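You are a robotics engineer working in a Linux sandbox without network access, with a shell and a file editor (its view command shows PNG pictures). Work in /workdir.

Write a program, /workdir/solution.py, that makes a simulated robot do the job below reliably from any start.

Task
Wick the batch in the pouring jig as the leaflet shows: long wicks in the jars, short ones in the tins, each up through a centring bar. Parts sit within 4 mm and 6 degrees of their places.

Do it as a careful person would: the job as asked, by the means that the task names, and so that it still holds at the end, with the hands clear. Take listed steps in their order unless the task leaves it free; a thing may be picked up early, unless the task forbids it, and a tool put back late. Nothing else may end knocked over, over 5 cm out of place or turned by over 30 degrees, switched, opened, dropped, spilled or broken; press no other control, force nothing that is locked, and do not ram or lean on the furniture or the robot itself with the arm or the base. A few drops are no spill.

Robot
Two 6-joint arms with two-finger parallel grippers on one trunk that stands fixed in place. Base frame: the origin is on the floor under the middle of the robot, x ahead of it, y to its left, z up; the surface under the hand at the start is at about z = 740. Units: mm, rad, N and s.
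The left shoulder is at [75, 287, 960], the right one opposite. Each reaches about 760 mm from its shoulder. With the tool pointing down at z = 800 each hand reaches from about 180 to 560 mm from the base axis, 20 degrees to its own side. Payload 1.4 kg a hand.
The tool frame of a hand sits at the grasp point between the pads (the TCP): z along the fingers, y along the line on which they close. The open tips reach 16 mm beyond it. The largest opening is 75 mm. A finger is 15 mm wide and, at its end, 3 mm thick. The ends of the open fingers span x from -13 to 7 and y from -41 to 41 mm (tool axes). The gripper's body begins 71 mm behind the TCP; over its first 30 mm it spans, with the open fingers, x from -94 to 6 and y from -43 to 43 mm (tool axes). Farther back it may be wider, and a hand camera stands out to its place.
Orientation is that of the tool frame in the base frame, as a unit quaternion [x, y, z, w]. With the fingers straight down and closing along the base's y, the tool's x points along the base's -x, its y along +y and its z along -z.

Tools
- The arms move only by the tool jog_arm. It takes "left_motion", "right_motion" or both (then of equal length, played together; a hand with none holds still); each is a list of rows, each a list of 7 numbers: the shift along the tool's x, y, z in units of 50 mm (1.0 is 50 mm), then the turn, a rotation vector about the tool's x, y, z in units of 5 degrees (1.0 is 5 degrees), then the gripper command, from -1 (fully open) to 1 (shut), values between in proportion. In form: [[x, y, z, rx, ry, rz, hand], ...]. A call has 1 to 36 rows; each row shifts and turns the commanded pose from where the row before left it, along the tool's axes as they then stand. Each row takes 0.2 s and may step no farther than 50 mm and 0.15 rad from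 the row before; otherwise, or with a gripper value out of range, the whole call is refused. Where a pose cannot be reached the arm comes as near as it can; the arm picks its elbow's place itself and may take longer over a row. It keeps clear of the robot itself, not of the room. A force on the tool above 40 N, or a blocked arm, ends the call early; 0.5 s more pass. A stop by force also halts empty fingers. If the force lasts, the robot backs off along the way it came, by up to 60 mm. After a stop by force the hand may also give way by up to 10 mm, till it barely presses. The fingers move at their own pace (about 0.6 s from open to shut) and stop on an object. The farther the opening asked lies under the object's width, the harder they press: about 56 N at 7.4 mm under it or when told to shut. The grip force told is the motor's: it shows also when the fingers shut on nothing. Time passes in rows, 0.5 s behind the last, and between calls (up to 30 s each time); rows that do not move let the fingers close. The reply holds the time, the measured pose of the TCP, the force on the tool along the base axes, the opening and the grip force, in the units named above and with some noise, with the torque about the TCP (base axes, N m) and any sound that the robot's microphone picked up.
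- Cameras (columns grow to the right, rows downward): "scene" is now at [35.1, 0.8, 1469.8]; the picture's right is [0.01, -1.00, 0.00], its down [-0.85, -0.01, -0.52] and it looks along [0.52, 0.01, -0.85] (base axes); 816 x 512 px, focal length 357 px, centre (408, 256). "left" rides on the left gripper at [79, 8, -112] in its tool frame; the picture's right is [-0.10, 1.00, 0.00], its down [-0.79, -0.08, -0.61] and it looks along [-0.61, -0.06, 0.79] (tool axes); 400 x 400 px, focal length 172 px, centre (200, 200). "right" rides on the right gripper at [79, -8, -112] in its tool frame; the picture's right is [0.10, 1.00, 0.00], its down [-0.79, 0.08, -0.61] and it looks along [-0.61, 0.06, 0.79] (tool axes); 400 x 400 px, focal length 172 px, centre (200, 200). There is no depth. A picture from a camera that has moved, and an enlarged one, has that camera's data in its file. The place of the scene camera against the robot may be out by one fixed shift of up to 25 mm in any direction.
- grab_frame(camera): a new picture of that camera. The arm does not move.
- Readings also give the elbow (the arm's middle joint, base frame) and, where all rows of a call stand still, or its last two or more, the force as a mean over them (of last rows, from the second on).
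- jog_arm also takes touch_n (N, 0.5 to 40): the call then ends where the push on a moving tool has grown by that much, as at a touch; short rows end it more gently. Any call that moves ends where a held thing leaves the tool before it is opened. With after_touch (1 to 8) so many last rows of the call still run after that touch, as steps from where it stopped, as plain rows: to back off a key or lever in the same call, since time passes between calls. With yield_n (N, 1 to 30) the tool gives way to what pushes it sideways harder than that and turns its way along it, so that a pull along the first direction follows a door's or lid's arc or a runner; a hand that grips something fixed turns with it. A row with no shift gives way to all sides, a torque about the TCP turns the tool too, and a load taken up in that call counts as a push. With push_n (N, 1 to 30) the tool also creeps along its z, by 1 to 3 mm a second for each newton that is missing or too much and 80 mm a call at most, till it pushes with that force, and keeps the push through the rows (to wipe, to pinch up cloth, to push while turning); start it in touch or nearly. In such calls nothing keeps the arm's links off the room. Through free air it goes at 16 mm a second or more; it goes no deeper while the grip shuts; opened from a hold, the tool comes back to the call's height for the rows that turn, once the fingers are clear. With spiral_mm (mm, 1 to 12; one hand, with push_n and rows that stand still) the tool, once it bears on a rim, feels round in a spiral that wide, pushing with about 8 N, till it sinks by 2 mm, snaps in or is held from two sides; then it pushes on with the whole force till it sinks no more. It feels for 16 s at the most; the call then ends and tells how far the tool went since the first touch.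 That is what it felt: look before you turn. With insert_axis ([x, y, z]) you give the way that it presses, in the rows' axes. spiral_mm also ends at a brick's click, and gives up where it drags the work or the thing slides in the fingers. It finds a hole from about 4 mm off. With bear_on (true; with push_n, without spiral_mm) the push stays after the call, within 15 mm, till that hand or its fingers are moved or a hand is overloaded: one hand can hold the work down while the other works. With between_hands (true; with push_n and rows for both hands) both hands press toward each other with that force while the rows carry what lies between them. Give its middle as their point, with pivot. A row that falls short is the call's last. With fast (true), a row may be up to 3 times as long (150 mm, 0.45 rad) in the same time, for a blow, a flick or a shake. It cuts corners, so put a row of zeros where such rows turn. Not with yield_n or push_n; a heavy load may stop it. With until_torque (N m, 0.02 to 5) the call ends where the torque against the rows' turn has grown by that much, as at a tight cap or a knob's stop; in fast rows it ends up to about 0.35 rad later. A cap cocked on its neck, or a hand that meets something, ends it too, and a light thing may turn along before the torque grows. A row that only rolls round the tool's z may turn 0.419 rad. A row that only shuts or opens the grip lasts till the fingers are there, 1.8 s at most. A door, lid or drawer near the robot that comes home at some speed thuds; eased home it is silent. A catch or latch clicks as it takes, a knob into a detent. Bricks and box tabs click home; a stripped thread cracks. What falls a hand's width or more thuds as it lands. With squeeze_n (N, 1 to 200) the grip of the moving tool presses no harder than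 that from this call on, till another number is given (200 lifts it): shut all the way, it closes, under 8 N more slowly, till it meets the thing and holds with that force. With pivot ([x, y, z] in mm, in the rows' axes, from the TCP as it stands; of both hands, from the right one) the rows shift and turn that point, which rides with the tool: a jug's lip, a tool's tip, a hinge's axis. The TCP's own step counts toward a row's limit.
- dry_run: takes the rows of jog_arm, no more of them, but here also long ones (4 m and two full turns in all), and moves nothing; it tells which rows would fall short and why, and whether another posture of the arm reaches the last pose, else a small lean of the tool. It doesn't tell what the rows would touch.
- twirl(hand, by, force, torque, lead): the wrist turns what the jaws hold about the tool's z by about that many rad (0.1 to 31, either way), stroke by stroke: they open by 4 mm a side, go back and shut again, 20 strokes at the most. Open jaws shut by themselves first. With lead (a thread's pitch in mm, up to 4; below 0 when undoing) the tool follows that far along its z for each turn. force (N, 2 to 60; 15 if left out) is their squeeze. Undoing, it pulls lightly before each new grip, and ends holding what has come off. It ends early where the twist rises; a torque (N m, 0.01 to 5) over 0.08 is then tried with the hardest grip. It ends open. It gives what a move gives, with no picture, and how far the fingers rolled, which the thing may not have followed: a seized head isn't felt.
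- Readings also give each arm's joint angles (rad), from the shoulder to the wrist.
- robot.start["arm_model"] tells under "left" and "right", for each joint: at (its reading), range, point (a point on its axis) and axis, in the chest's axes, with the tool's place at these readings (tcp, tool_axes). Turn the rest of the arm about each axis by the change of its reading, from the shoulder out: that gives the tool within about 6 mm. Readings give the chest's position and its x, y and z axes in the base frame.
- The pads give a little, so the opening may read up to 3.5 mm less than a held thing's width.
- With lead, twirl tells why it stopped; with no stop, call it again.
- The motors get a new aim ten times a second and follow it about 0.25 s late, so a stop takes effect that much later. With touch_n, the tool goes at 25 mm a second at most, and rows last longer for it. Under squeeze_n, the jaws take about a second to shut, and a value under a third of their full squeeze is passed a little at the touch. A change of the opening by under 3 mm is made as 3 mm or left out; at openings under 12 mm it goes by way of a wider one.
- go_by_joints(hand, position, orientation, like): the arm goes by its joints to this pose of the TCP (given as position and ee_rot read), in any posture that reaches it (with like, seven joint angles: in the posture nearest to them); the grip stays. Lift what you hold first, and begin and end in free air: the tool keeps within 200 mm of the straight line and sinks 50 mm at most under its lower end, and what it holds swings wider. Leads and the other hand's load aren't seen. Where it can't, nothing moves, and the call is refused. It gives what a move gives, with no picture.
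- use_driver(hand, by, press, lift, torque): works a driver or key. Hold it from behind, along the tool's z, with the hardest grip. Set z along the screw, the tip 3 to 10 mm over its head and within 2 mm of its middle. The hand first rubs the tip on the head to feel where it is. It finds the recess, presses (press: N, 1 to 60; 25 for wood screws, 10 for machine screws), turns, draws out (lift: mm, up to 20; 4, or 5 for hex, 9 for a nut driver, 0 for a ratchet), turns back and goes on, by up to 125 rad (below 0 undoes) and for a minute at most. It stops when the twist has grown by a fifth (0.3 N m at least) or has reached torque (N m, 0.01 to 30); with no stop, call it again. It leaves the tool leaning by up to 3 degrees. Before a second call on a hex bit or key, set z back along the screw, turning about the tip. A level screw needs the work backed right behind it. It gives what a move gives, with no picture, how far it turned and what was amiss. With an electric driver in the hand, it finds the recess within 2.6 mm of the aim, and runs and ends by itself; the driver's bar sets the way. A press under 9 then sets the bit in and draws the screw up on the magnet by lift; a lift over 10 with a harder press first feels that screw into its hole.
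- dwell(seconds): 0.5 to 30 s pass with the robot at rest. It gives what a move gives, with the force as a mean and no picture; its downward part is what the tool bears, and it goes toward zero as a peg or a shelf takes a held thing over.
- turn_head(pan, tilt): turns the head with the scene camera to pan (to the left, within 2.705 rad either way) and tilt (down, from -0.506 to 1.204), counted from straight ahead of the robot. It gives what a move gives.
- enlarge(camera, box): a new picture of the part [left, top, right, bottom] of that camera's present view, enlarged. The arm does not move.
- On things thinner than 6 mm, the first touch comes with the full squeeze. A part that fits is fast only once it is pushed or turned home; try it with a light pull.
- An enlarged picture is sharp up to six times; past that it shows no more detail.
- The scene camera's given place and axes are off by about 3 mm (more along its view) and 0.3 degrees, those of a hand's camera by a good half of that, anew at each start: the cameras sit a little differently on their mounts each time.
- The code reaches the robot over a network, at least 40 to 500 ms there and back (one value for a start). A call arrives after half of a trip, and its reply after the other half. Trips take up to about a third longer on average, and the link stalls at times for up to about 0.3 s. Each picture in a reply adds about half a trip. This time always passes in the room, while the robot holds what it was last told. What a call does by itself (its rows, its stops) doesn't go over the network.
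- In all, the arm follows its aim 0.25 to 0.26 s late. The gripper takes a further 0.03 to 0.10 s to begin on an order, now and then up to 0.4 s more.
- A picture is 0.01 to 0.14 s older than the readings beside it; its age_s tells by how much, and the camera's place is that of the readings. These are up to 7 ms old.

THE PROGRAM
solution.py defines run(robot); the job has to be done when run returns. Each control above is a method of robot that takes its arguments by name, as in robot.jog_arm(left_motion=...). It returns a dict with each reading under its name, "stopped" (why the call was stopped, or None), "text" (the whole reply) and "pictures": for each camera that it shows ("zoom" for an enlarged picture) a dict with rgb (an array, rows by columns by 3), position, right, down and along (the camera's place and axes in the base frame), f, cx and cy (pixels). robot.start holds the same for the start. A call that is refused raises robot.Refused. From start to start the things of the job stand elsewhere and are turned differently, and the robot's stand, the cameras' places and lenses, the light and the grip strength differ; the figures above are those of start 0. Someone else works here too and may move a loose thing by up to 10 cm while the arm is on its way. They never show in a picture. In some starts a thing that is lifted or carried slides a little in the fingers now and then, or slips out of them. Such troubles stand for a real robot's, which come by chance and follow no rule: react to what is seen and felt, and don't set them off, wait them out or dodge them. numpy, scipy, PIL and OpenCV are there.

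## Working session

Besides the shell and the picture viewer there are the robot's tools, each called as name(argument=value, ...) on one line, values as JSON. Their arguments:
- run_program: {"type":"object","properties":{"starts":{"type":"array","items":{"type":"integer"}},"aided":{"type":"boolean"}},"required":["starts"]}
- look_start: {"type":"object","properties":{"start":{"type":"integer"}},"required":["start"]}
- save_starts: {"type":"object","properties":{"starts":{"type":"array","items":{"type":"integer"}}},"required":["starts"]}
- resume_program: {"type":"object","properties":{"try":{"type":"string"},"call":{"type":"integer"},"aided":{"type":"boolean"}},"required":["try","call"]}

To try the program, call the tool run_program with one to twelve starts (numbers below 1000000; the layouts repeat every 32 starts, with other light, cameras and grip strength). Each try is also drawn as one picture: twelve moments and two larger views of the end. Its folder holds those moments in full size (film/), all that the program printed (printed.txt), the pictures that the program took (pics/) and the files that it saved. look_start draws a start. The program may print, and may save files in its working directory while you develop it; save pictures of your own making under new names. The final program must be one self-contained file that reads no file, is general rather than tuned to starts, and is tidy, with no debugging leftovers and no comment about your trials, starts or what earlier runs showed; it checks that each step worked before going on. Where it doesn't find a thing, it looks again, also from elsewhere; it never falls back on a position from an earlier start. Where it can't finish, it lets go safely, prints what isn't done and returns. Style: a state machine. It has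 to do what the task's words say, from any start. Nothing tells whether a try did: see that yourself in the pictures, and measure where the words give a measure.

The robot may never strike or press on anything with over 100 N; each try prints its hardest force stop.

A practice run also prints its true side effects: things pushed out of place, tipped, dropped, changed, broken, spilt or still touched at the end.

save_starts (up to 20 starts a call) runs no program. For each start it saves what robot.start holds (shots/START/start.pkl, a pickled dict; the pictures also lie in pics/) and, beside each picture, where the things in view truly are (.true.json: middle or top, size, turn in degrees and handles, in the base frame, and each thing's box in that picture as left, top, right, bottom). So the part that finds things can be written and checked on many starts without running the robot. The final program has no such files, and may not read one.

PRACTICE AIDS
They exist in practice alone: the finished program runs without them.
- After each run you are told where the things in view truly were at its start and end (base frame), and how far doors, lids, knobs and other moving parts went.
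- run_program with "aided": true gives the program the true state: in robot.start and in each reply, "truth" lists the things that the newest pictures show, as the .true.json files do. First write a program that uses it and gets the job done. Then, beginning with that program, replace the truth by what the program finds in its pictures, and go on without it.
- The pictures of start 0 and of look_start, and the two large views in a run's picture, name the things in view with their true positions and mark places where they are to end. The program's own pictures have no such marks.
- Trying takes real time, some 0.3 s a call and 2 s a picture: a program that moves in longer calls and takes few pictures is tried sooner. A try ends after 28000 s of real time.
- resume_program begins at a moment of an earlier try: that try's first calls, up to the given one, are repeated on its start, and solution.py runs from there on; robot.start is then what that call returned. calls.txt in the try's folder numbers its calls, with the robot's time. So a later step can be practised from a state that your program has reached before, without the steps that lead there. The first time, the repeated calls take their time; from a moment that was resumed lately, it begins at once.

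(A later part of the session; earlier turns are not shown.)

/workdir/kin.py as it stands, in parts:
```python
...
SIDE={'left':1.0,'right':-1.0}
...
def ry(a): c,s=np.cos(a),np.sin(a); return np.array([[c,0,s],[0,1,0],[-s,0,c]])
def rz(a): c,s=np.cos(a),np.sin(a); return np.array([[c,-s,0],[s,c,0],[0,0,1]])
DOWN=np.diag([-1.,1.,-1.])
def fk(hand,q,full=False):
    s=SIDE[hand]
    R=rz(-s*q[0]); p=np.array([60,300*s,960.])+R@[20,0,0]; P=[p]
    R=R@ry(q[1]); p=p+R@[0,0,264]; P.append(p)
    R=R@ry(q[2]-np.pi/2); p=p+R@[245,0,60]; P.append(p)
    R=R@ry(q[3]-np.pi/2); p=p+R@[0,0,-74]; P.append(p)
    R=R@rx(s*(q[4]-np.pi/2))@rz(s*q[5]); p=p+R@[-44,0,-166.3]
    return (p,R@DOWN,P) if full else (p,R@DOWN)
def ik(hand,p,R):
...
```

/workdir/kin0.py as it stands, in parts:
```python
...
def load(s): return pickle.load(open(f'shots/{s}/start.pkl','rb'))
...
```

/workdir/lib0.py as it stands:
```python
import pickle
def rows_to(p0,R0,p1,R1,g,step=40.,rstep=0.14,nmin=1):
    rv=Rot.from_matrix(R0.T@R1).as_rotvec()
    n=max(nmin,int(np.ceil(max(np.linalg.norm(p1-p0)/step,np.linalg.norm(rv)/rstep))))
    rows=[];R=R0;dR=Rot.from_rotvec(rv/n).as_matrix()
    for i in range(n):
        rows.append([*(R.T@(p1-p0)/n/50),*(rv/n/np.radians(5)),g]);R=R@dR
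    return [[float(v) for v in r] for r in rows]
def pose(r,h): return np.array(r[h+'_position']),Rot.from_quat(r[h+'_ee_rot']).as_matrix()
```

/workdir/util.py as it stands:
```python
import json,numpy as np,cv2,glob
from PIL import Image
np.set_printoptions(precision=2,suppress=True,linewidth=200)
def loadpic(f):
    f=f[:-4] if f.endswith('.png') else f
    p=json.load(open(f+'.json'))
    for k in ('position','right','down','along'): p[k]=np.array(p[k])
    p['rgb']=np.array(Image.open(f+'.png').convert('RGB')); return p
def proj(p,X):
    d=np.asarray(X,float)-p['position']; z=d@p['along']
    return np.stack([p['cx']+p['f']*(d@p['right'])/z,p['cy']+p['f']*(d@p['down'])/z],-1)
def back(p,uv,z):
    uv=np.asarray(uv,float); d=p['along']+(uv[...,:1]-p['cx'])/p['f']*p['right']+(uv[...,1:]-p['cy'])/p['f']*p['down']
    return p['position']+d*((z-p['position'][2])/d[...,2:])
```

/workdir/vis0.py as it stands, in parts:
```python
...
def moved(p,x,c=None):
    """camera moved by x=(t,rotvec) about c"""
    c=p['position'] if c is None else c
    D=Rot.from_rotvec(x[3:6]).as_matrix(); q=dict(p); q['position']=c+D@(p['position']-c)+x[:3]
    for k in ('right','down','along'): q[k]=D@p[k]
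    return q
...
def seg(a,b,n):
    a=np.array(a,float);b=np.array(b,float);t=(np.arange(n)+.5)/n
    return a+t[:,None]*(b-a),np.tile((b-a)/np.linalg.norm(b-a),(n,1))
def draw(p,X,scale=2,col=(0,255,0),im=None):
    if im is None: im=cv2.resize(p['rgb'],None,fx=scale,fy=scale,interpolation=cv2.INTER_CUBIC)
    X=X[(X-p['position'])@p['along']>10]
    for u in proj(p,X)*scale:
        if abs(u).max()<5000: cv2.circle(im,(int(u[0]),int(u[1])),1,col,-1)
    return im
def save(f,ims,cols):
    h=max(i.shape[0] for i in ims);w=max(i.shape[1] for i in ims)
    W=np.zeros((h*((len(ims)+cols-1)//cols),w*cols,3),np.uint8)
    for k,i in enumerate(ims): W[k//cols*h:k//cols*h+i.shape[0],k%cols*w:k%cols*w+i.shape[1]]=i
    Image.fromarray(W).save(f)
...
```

View /workdir/v/a.png

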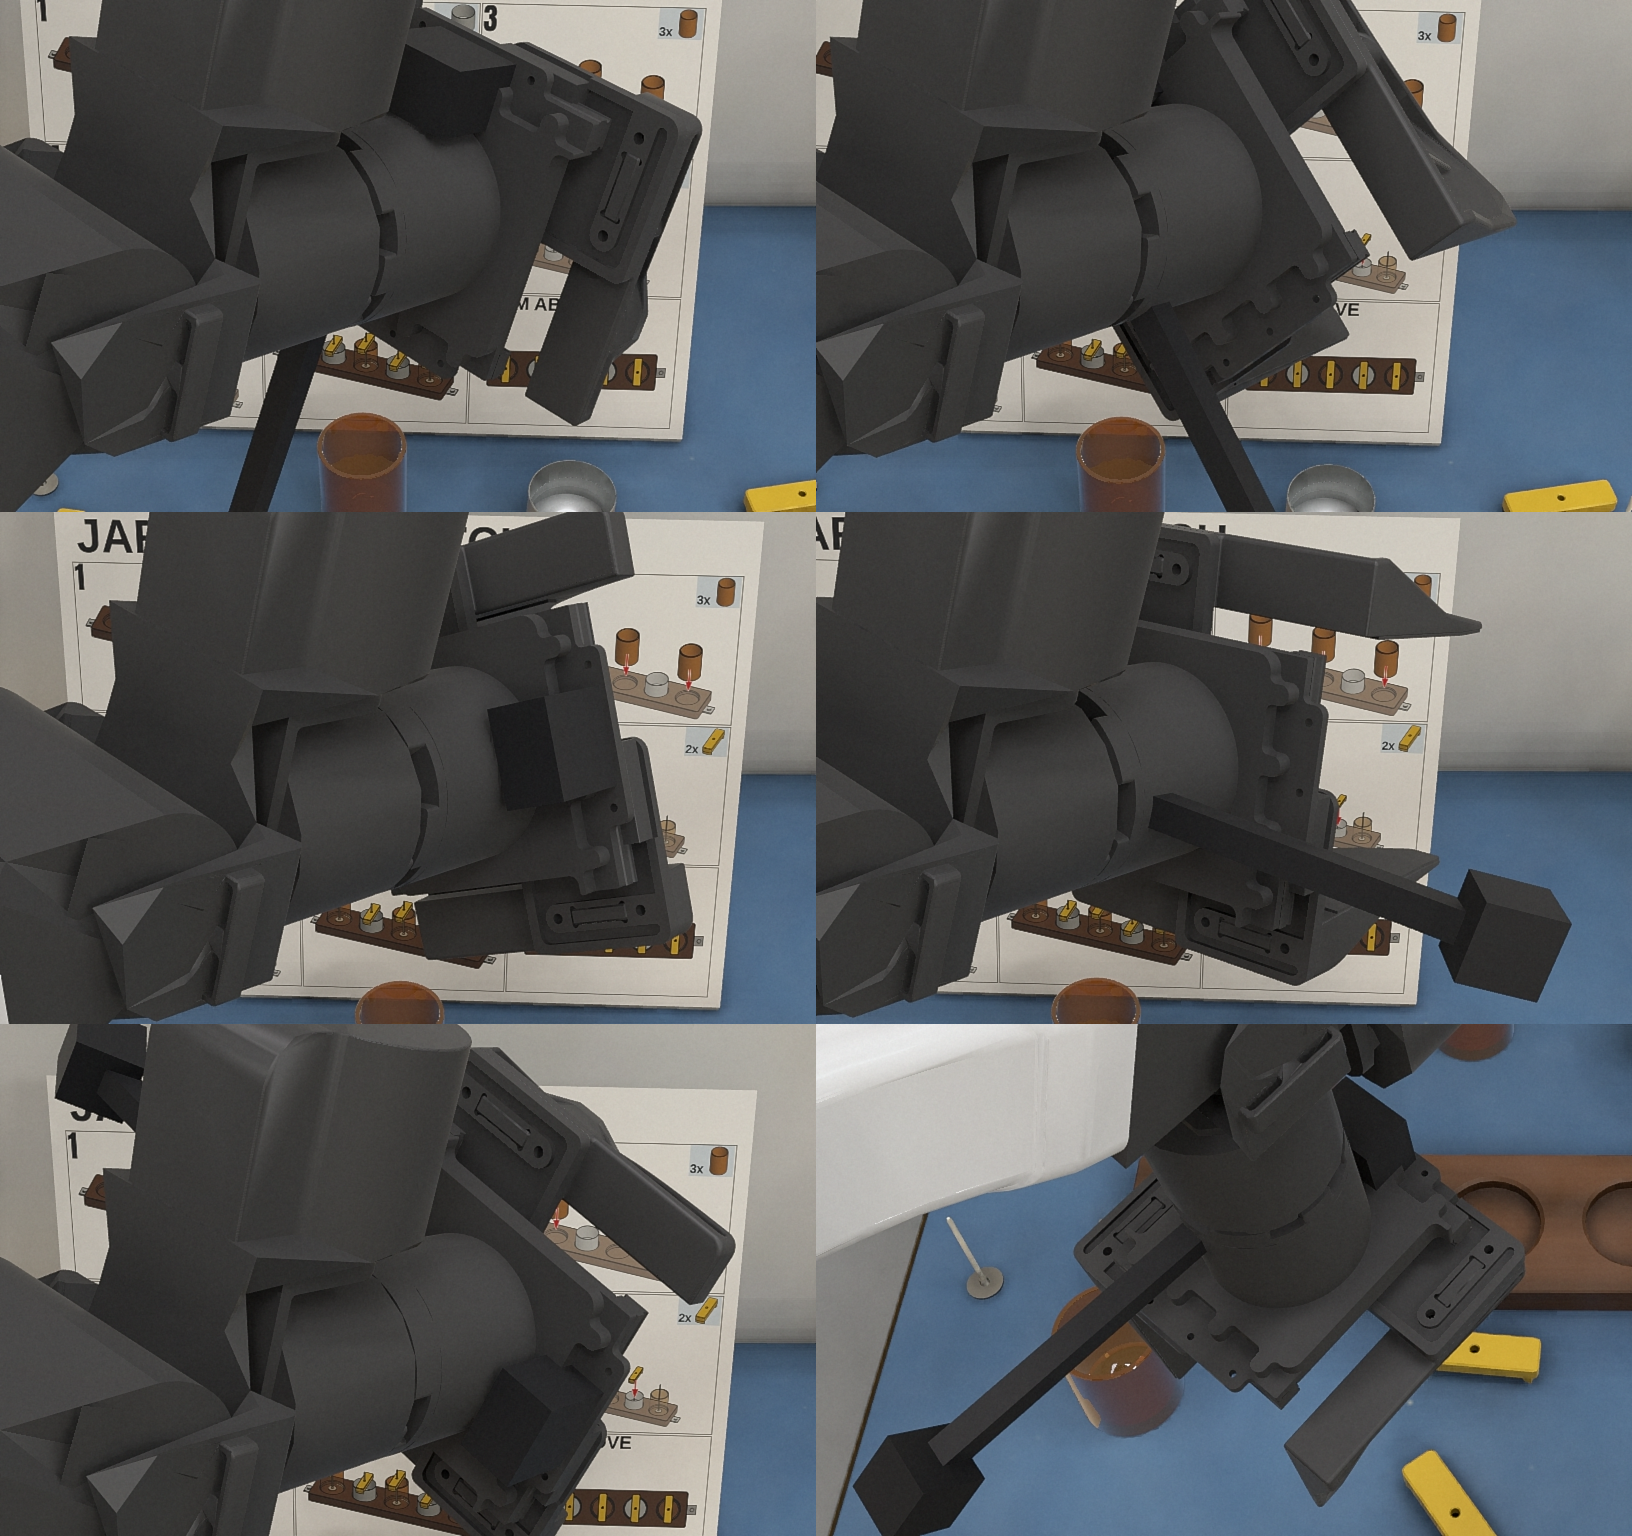

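View /workdir/v/b.png

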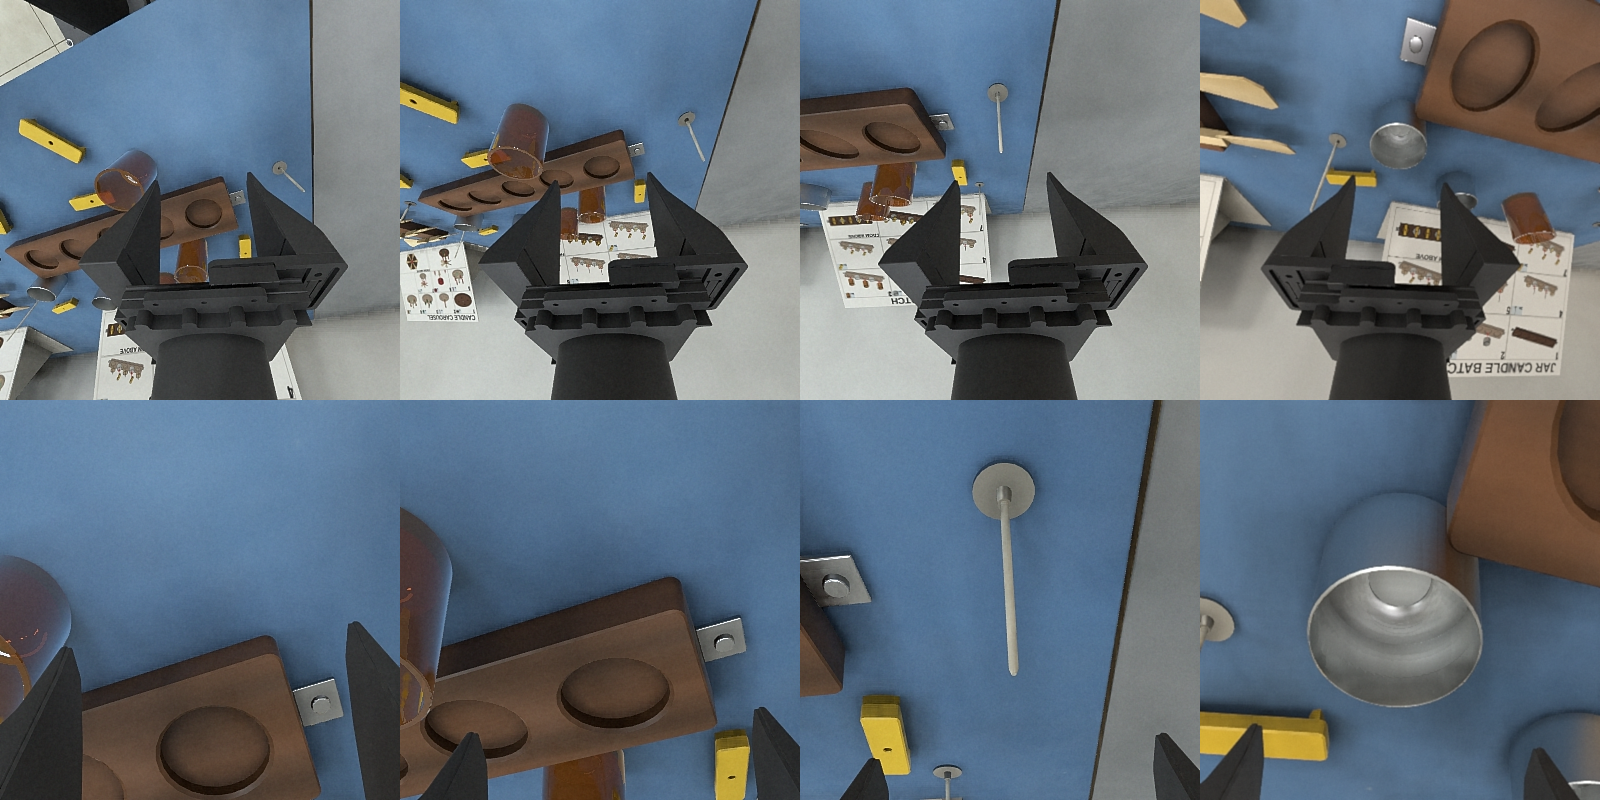

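```bash
cd /workdir; cat kin.py | sed '/^if __name__/,$d' > solution.py; cat lib0.py >> solution.py; cat >> solution.py <<'EOF'
import json,time
np.set_printoptions(precision=2,suppress=True,linewidth=200)
def tool(az,tilt,roll=0): return rz(np.radians(az))@ry(-np.radians(tilt))@rz(np.radians(roll))@DOWN
def proj(p,X):
    d=np.asarray(X,float)-p['position']; z=d@p['along']
    return np.stack([p['cx']+p['f']*(d@p['right'])/z,p['cy']+p['f']*(d@p['down'])/z],-1)
def run(robot):
    def go(h,p,R): return robot.go_by_joints(hand=h,position=[float(v) for v in p],orientation=list(Rot.from_matrix(R).as_quat()))
    def park(h): go(h,*fk(h,[-1.1,0.0,1.6,1.4,np.pi/2,0]))
    def zoom(cam,X,w):
        pic=robot.grab_frame(camera=cam)['pictures'][cam];c=proj(pic,X);c=np.clip(c,w,400-w)
        return robot.enlarge(camera=cam,box=[c[0]-w,c[1]-w,c[0]+w,c[1]+w])['pictures']['zoom']
    for h in SIDE: park(h)
    r=robot.turn_head(pan=0.0,tilt=1.0)
    V=[];h='left'
    # side views of the left gripper
    pr=np.array([380,-160,1000.]);Rr=tool(90,52)
    go('right',pr,Rr)
    for az,roll in ((0,0),(-45,0),(-90,0)):
        p=np.array([400,40,1000.]);R=tool(az,30,roll)
        r=go(h,p,R);V.append(dict(r=r,z=zoom('right',p-60*R[:,2],110)))
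    park('right')
    for g in (1,-1):
        r=robot.jog_arm(left_motion=[[0,0,0,0,0,0,g]]);V.append(dict(r=r,z=robot.enlarge(camera='left',box=[60,80,360,380])['pictures']['zoom']))
    R=tool(36,0);p=np.array([323,42,860.]);go(h,p,R)
    p2=np.array([323,42,756.]);r=robot.jog_arm(left_motion=rows_to(p,R,p2,R,-0.3,step=15));print(r['left_position'],r['left_force'],r['left_opening'])
    r=robot.jog_arm(left_motion=[[0,0,0,0,0,0,1]],squeeze_n=25);print(r['left_position'],r['left_force'],r['left_opening'],r['left_gripper_force'])
    r=robot.jog_arm(left_motion=rows_to(p2,R,p,R,1,step=15));print(r['left_position'],r['left_force'],r['left_opening'],r['left_gripper_force'])
    V.append(dict(r=r,z=zoom('left',p,60)))
    p=np.array([380,30,1010.]);go(h,[400,100,950],tool(-30,20));go('right',pr,Rr)
    for az,tilt in ((-90,85),(-50,60),(0,30)):
        R=tool(az,tilt);r=go(h,p,R);V.append(dict(r=r,z=zoom('right',p+10*R[:,2],34)))
    pickle.dump(V,open('views.pkl','wb'));park('right')
    # motion data
    F=[];rng=np.random.default_rng(0);R=tool(0,25);p0=np.array([440,80,900.]);p=p0;go(h,p,R)
    for k in range(90):
        size=[3,6,12,25][k%4];d=rng.normal(size=3);d*=size/np.linalg.norm(d)
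        if np.linalg.norm(p+d-p0)>30: d=-d
        n=[1,3,8][k%3];p2=p+d
        r=robot.jog_arm(left_motion=rows_to(p,R,p2,R,1,nmin=n));p=p2
        r2=robot.dwell(seconds=1) if k%5==0 else None
        F.append((size,n,ik(h,p,R),r,r2))
    pickle.dump(F,open('fric.pkl','wb'))
EOF
```

```text
(no output)
```

run_program(starts=[0])

```text
start 0: the program ran to its end; ended at 197 s after 145 calls; force stops 0; side effects: wk bar1 is still touched; picture: runs/009_start0/film.png
truly, at the start (base frame, mm): amber jar middle [393.0, 210.0, 774.0], turned 167.0 degrees; long wick middle [314.0, -145.0, 789.0], turned -59.0 degrees; low tin middle [627.0, -93.0, 760.0], turned 71.0 degrees; centring bar middle [321.0, 36.0, 748.0], turned 36.0 degrees; amber jar middle [559.0, 133.0, 774.0], turned 13.0 degrees; long wick middle [462.0, -261.0, 789.0], turned -61.0 degrees; centring bar middle [409.0, 28.0, 748.0], turned -95.0 degrees; low tin middle [554.0, -193.0, 760.0], turned 10.0 degrees; short wick middle [456.0, 304.0, 775.0], turned -54.0 degrees; centring bar middle [381.0, -145.0, 748.0], turned -32.0 degrees; amber jar middle [641.0, 35.0, 774.0], turned -105.0 degrees; long wick middle [592.0, -261.0, 789.0], turned -81.0 degrees; centring bar middle [647.0, -242.0, 748.0], turned -79.0 degrees; rotor hub middle [390.0, -490.0, 755.0], turned -90.0 degrees; rotor vane middle [484.0, -472.0, 764.0], turned -90.0 degrees; rotor vane middle [484.0, -354.0, 764.0], turned 90.0 degrees
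truly, at the end (base frame, mm): amber jar middle [393.0, 210.0, 774.0], turned 167.0 degrees; long wick middle [314.0, -145.0, 789.0], turned -59.0 degrees; centring bar middle [598.0, 223.0, 748.0], turned 170.0 degrees; low tin middle [627.0, -93.0, 760.0], turned 71.0 degrees; centring bar middle [422.0, 59.0, 887.0], turned 1.0 degrees; amber jar middle [559.0, 133.0, 774.0], turned 13.0 degrees; long wick middle [462.0, -261.0, 789.0], turned -61.0 degrees; centring bar middle [409.0, 28.0, 748.0], turned -95.0 degrees; low tin middle [554.0, -193.0, 760.0], turned 10.0 degrees; short wick middle [456.0, 304.0, 775.0], turned -54.0 degrees; centring bar middle [381.0, -145.0, 748.0], turned -32.0 degrees; amber jar middle [641.0, 35.0, 774.0], turned -105.0 degrees; long wick middle [592.0, -261.0, 789.0], turned -81.0 degrees; centring bar middle [647.0, -242.0, 748.0], turned -79.0 degrees; rotor hub middle [390.0, -490.0, 755.0], turned -90.0 degrees; leaflet middle [805.0, 33.0, 873.0], turned -92.0 degrees
[325.9, 38.7, 762.8] [-0.8, 1.3, 1.7] 49.0
[324.4, 40.3, 759.5] [-0.2, 0.9, 1.2] 19.8 21.3
[320.5, 43.4, 853.1] [-0.7, 0.9, -1.7] 19.8 21.2
```

```bash
cd /workdir; cat > c5.py <<'EOF'
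from vis0 import *
d='runs/009_start0/'
V=pickle.load(open(d+'views.pkl','rb'));save('v/b.png',[cv2.resize(v['z']['rgb'],None,fx=1.3,fy=1.3,interpolation=cv2.INTER_CUBIC) for v in V],3)
EOF
python3 c5.py
```

```text
(no output)
```

View /workdir/v/b.png

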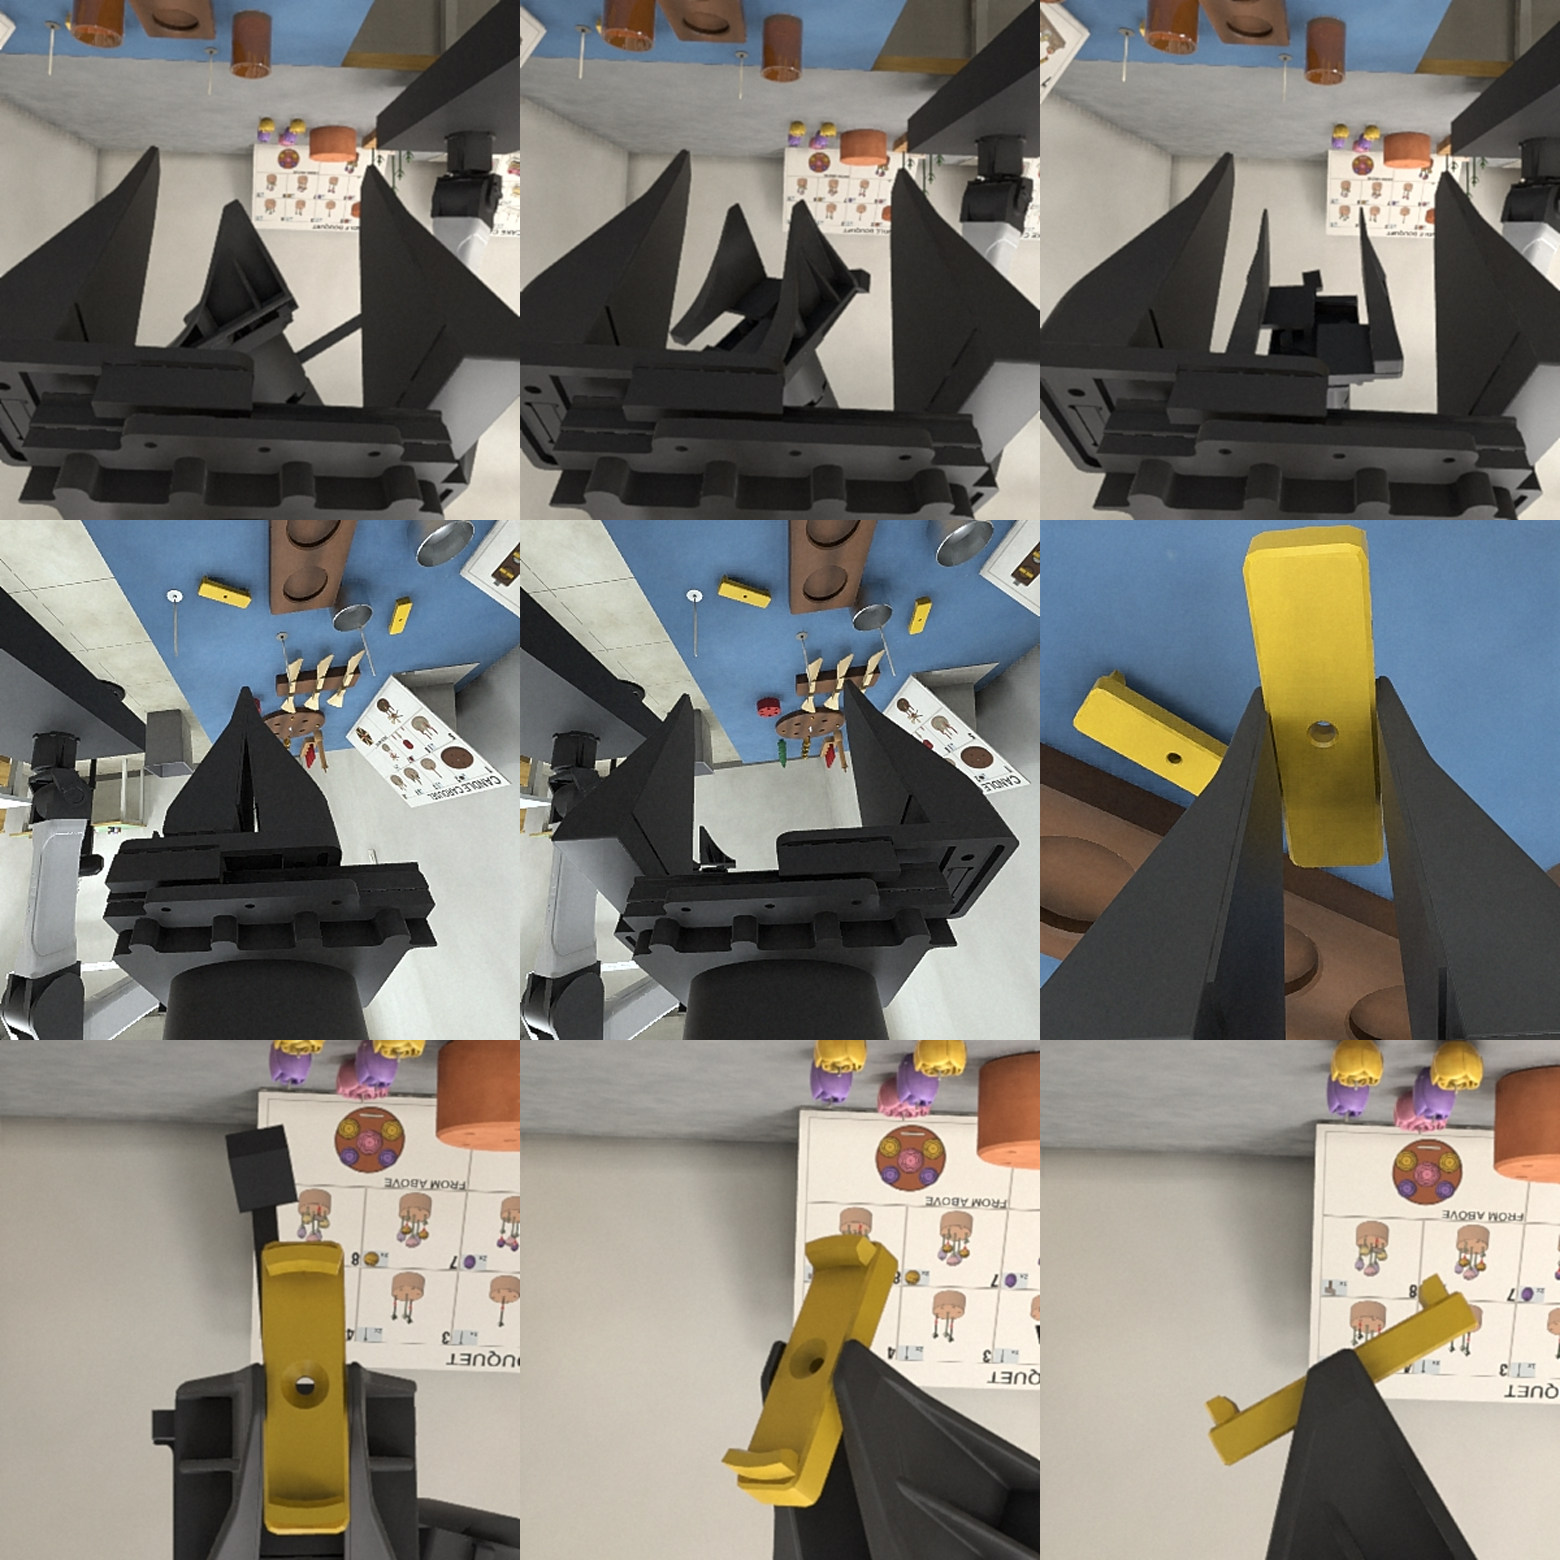

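```bash
cd /workdir
cat > c6.py <<'EOF'
from vis0 import *
d='runs/009_start0/'
F=pickle.load(open(d+'fric.pkl','rb'))
def qof(r,h='left'): return ik(h,np.array(r[h+'_position']),Rot.from_quat(r[h+'_ee_rot']).as_matrix())
Q=np.array([qof(f[3]) for f in F]);C=np.array([f[2] for f in F]);N=np.array([f[1] for f in F])
lag=(C-Q)[1:]*1000;dq=np.diff(Q,axis=0)*1000;dc=np.diff(C,axis=0)*1000
for j in range(6):
    s=''
    for lo,hi in ((-999,-40),(-40,-15),(-15,-4),(4,15),(15,40),(40,999)):
        m=(dq[:,j]>lo)&(dq[:,j]<=hi)
        s+=' | n%2d %5.1f±%3.1f'%(m.sum(),lag[m,j].mean(),lag[m,j].std()) if m.sum()>1 else ' |              '
    m=abs(dq[:,j])<2
    print(j,s,' stuck range',lag[m,j].min().round(),lag[m,j].max().round())
for n in (1,3,8):
    print(n,[ '%.1f±%.1f'%((lag[:,j]*np.sign(dq[:,j]))[m].mean(),(lag[:,j]*np.sign(dq[:,j]))[m].std()) for j in range(6) for m in [(N[1:]==n)&(abs(dq[:,j])>12)] if m.sum()>1])
print(np.array([np.array(f[4]['left_position'])-f[3]['left_position'] for f in F if f[4]]).T)
E=np.array([np.array(f[3]['left_position'])-fk('left',f[2])[0] for f in F]);print(E.mean(0),E.std(0))
# finger geometry from the parallax between open and shut
V=pickle.load(open(d+'views.pkl','rb'))
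def ray(v,uv):
    p=v['z'];R=Rot.from_quat(v['r']['left_ee_rot']).as_matrix();t=np.array(v['r']['left_position'])
    uv=np.array(uv)/1.3;d=p['along']+(uv[0]-p['cx'])/p['f']*p['right']+(uv[1]-p['cy'])/p['f']*p['down']
    return R.T@(p['position']-t),R.T@d
print(ray(V[3],(260,260)))
for name,a,b,s in (('tipL',(245,167),(165,168),-1),('tipR',(249,167),(330,160),1),('kneeL',(168,283),(32,318),-1),('outerR',(343,330),(500,325),1)):
    o,d1=ray(V[3],a);o2,d2=ray(V[4],b);o2=o2-[0,s*37.5,0]
    t=np.linalg.lstsq(np.stack([d1,-d2],1),o2-o,rcond=None)[0];print(name,o+t[0]*d1,o2+t[1]*d2)
for k in (0,7,8):
  v=V[k];p=v['z'];R=Rot.from_quat(v['r']['left_ee_rot']).as_matrix();t=np.array(v['r']['left_position'])
  if k==0: pts=[(237,200),(222,205),(298,305),(270,255),(200,310),(165,350),(300,360),(360,320),(310,395)];y=-37.5
  elif k==8: pts=[(312,309),(268,329),(226,518),(395,488),(171,392),(191,424),(440,283),(423,250),(168,366)];y=-11
  else: continue
  for uv in pts:
    uv=np.array(uv)/1.3;dd=R.T@(p['along']+(uv[0]-p['cx'])/p['f']*p['right']+(uv[1]-p['cy'])/p['f']*p['down']);o=R.T@(p['position']-t);print(k,(uv*1.3).round(),o+dd*(y-o[1])/dd[1])
EOF
python3 c6.py
```

```text
0  | n 3  -1.5±0.9 | n 6  -3.9±1.1 | n17  -1.6±2.4 | n13   7.3±1.8 | n 9   6.9±1.1 | n 4   6.4±1.3  stuck range -3.0 8.0
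1  | n 6 -10.3±3.1 | n 7 -12.4±3.0 | n10 -14.2±3.5 | n13  13.6±3.0 | n 9  13.7±3.7 | n 4  13.3±2.8  stuck range -18.0 18.0
2  | n11 -14.4±3.6 | n12 -15.2±6.2 | n 7 -14.2±4.1 | n 9   6.0±4.9 | n12   6.3±3.2 | n12   9.0±3.8  stuck range -21.0 7.0
3  | n 4 -12.7±2.2 | n 8 -10.8±1.5 | n16  -7.9±3.6 | n12   9.8±2.8 | n10   8.3±3.1 | n 5   9.8±1.7  stuck range -9.0 7.0
4  |               |               | n 8  -5.6±1.8 | n 7   6.9±4.9 |               |                stuck range -8.0 11.0
5  | n 3  -4.1±1.3 | n 5  -8.2±0.9 | n16  -5.0±2.0 | n15   8.9±1.6 | n 6   9.1±1.5 | n 3   8.0±0.3  stuck range -7.0 11.0
1 ['4.8±2.5', '15.0±4.6', '10.6±6.4', '10.7±2.1', '5.9±2.8', '6.7±1.8']
3 ['4.7±2.7', '12.6±3.3', '12.1±5.4', '9.7±2.3', '7.0±2.5', '7.7±2.9']
8 ['5.8±1.3', '11.6±3.0', '10.5±5.6', '9.5±3.5', '8.2±0.9']
[[ 0.  -0.1 -0.5  0.   0.1  0.  -0.1  0.2  0.1  0.   0.1  0.   0.   0.1  0.   0.3  0.1  0. ]
 [-0.1  0.   0.3 -0.1  0.  -0.1  0.2  0.   0.   0.2 -0.1  0.2 -0.1  0.   0.1  0.4  0.1 -0.2]
 [ 0.   0.   0.5  0.1  0.1  0.1 -0.2  0.1  0.1  0.1  0.  -0.1  0.1  0.2  0.   0.   0.1  0.1]]
[-0.68  1.25 -1.05] [1.85 1.72 3.28]
(array([  78.82,    8.23, -113.02]), array([-0.75, -0.02,  0.68]))
tipL [9.95 2.43 6.93] [12.25  2.61  8.26]
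tipR [8.14 4.16 9.77] [8.16 4.16 9.78]
kneeL [ 18.93 -16.99 -64.29] [ 14.34 -15.72 -69.29]
outerR [  6.47  26.37 -72.48] [  6.18  26.36 -73.  ]
0 [237. 200.] [  1.73 -37.5   -6.  ]
0 [222. 205.] [-10.01 -37.5   -4.76]
0 [298. 305.] [ 10.64 -37.5  -97.02]
0 [270. 255.] [  7.1  -37.5  -53.89]
0 [200. 310.] [-57.17 -37.5  -69.04]
0 [165. 350.] [-92.54 -37.5  -84.85]
0 [300. 360.] [  -5.18  -37.5  -135.16]
0 [360. 320.] [  48.77  -37.5  -127.63]
0 [310. 395.] [  -9.28  -37.5  -162.28]
8 [312. 309.] [  4.4  -11.    -5.45]
8 [268. 329.] [ -7.3  -11.    -5.34]
8 [226. 518.] [-35.6  -11.   -42.34]
8 [395. 488.] [  4.42 -11.   -53.41]
8 [171. 392.] [-34.79 -11.    -9.23]
8 [191. 424.] [-33.69 -11.   -18.24]
8 [440. 283.] [ 35.43 -11.   -12.88]
8 [423. 250.] [ 35.03 -11.    -3.83]
8 [168. 366.] [-32.82 -11.    -3.25]
```

```bash
cd /workdir
cat > c7.py <<'EOF'
from vis0 import *
C=pickle.load(open('scal.pkl','rb'))
p=loadpic('shots/3/pics/000_scene');p=moved(p,C[3])
print('plate corners start3');
for z in (880,893,900,910): print(z,back(p,[(1000-816,843-512),(928-816,1001-512),(1540-816,912-512)],z)[:,:2].ravel())
J,L=pickle.load(open('v/fit0.pkl','rb'))
ims=[]
for k in (5,12):
    l=L[k];q=moved(l['pic'],l['x']);im=None
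    for z,col in ((893,(255,0,0)),(860,(0,255,0))):
        im=draw(q,seg((140,-400,z),(140,400,z),200)[0],2,col,im)
    ims.append(im)
save('v/a.png',ims,2)
p=moved(loadpic('runs/004_start0/pics/004_scene'),C[0])
print(back(p,[(322,238),(478,240)],740))
for z in (1005,): print(back(p,[(311,114),(484,118)],z))
EOF
python3 c7.py
```

```text
plate corners start3
880 [ 156.44  415.13  -72.32  413.77  152.93 -483.23]
893 [ 153.43  405.98  -70.19  404.65  150.   -472.15]
900 [ 151.8   401.06  -69.03  399.75  148.42 -466.19]
910 [ 149.49  394.02  -67.39  392.73  146.16 -457.67]
[[ 695.39  239.    740.  ]
 [ 689.52 -185.3   740.  ]]
[[ 864.55  241.82 1005.  ]
 [ 847.82 -177.93 1005.  ]]
```

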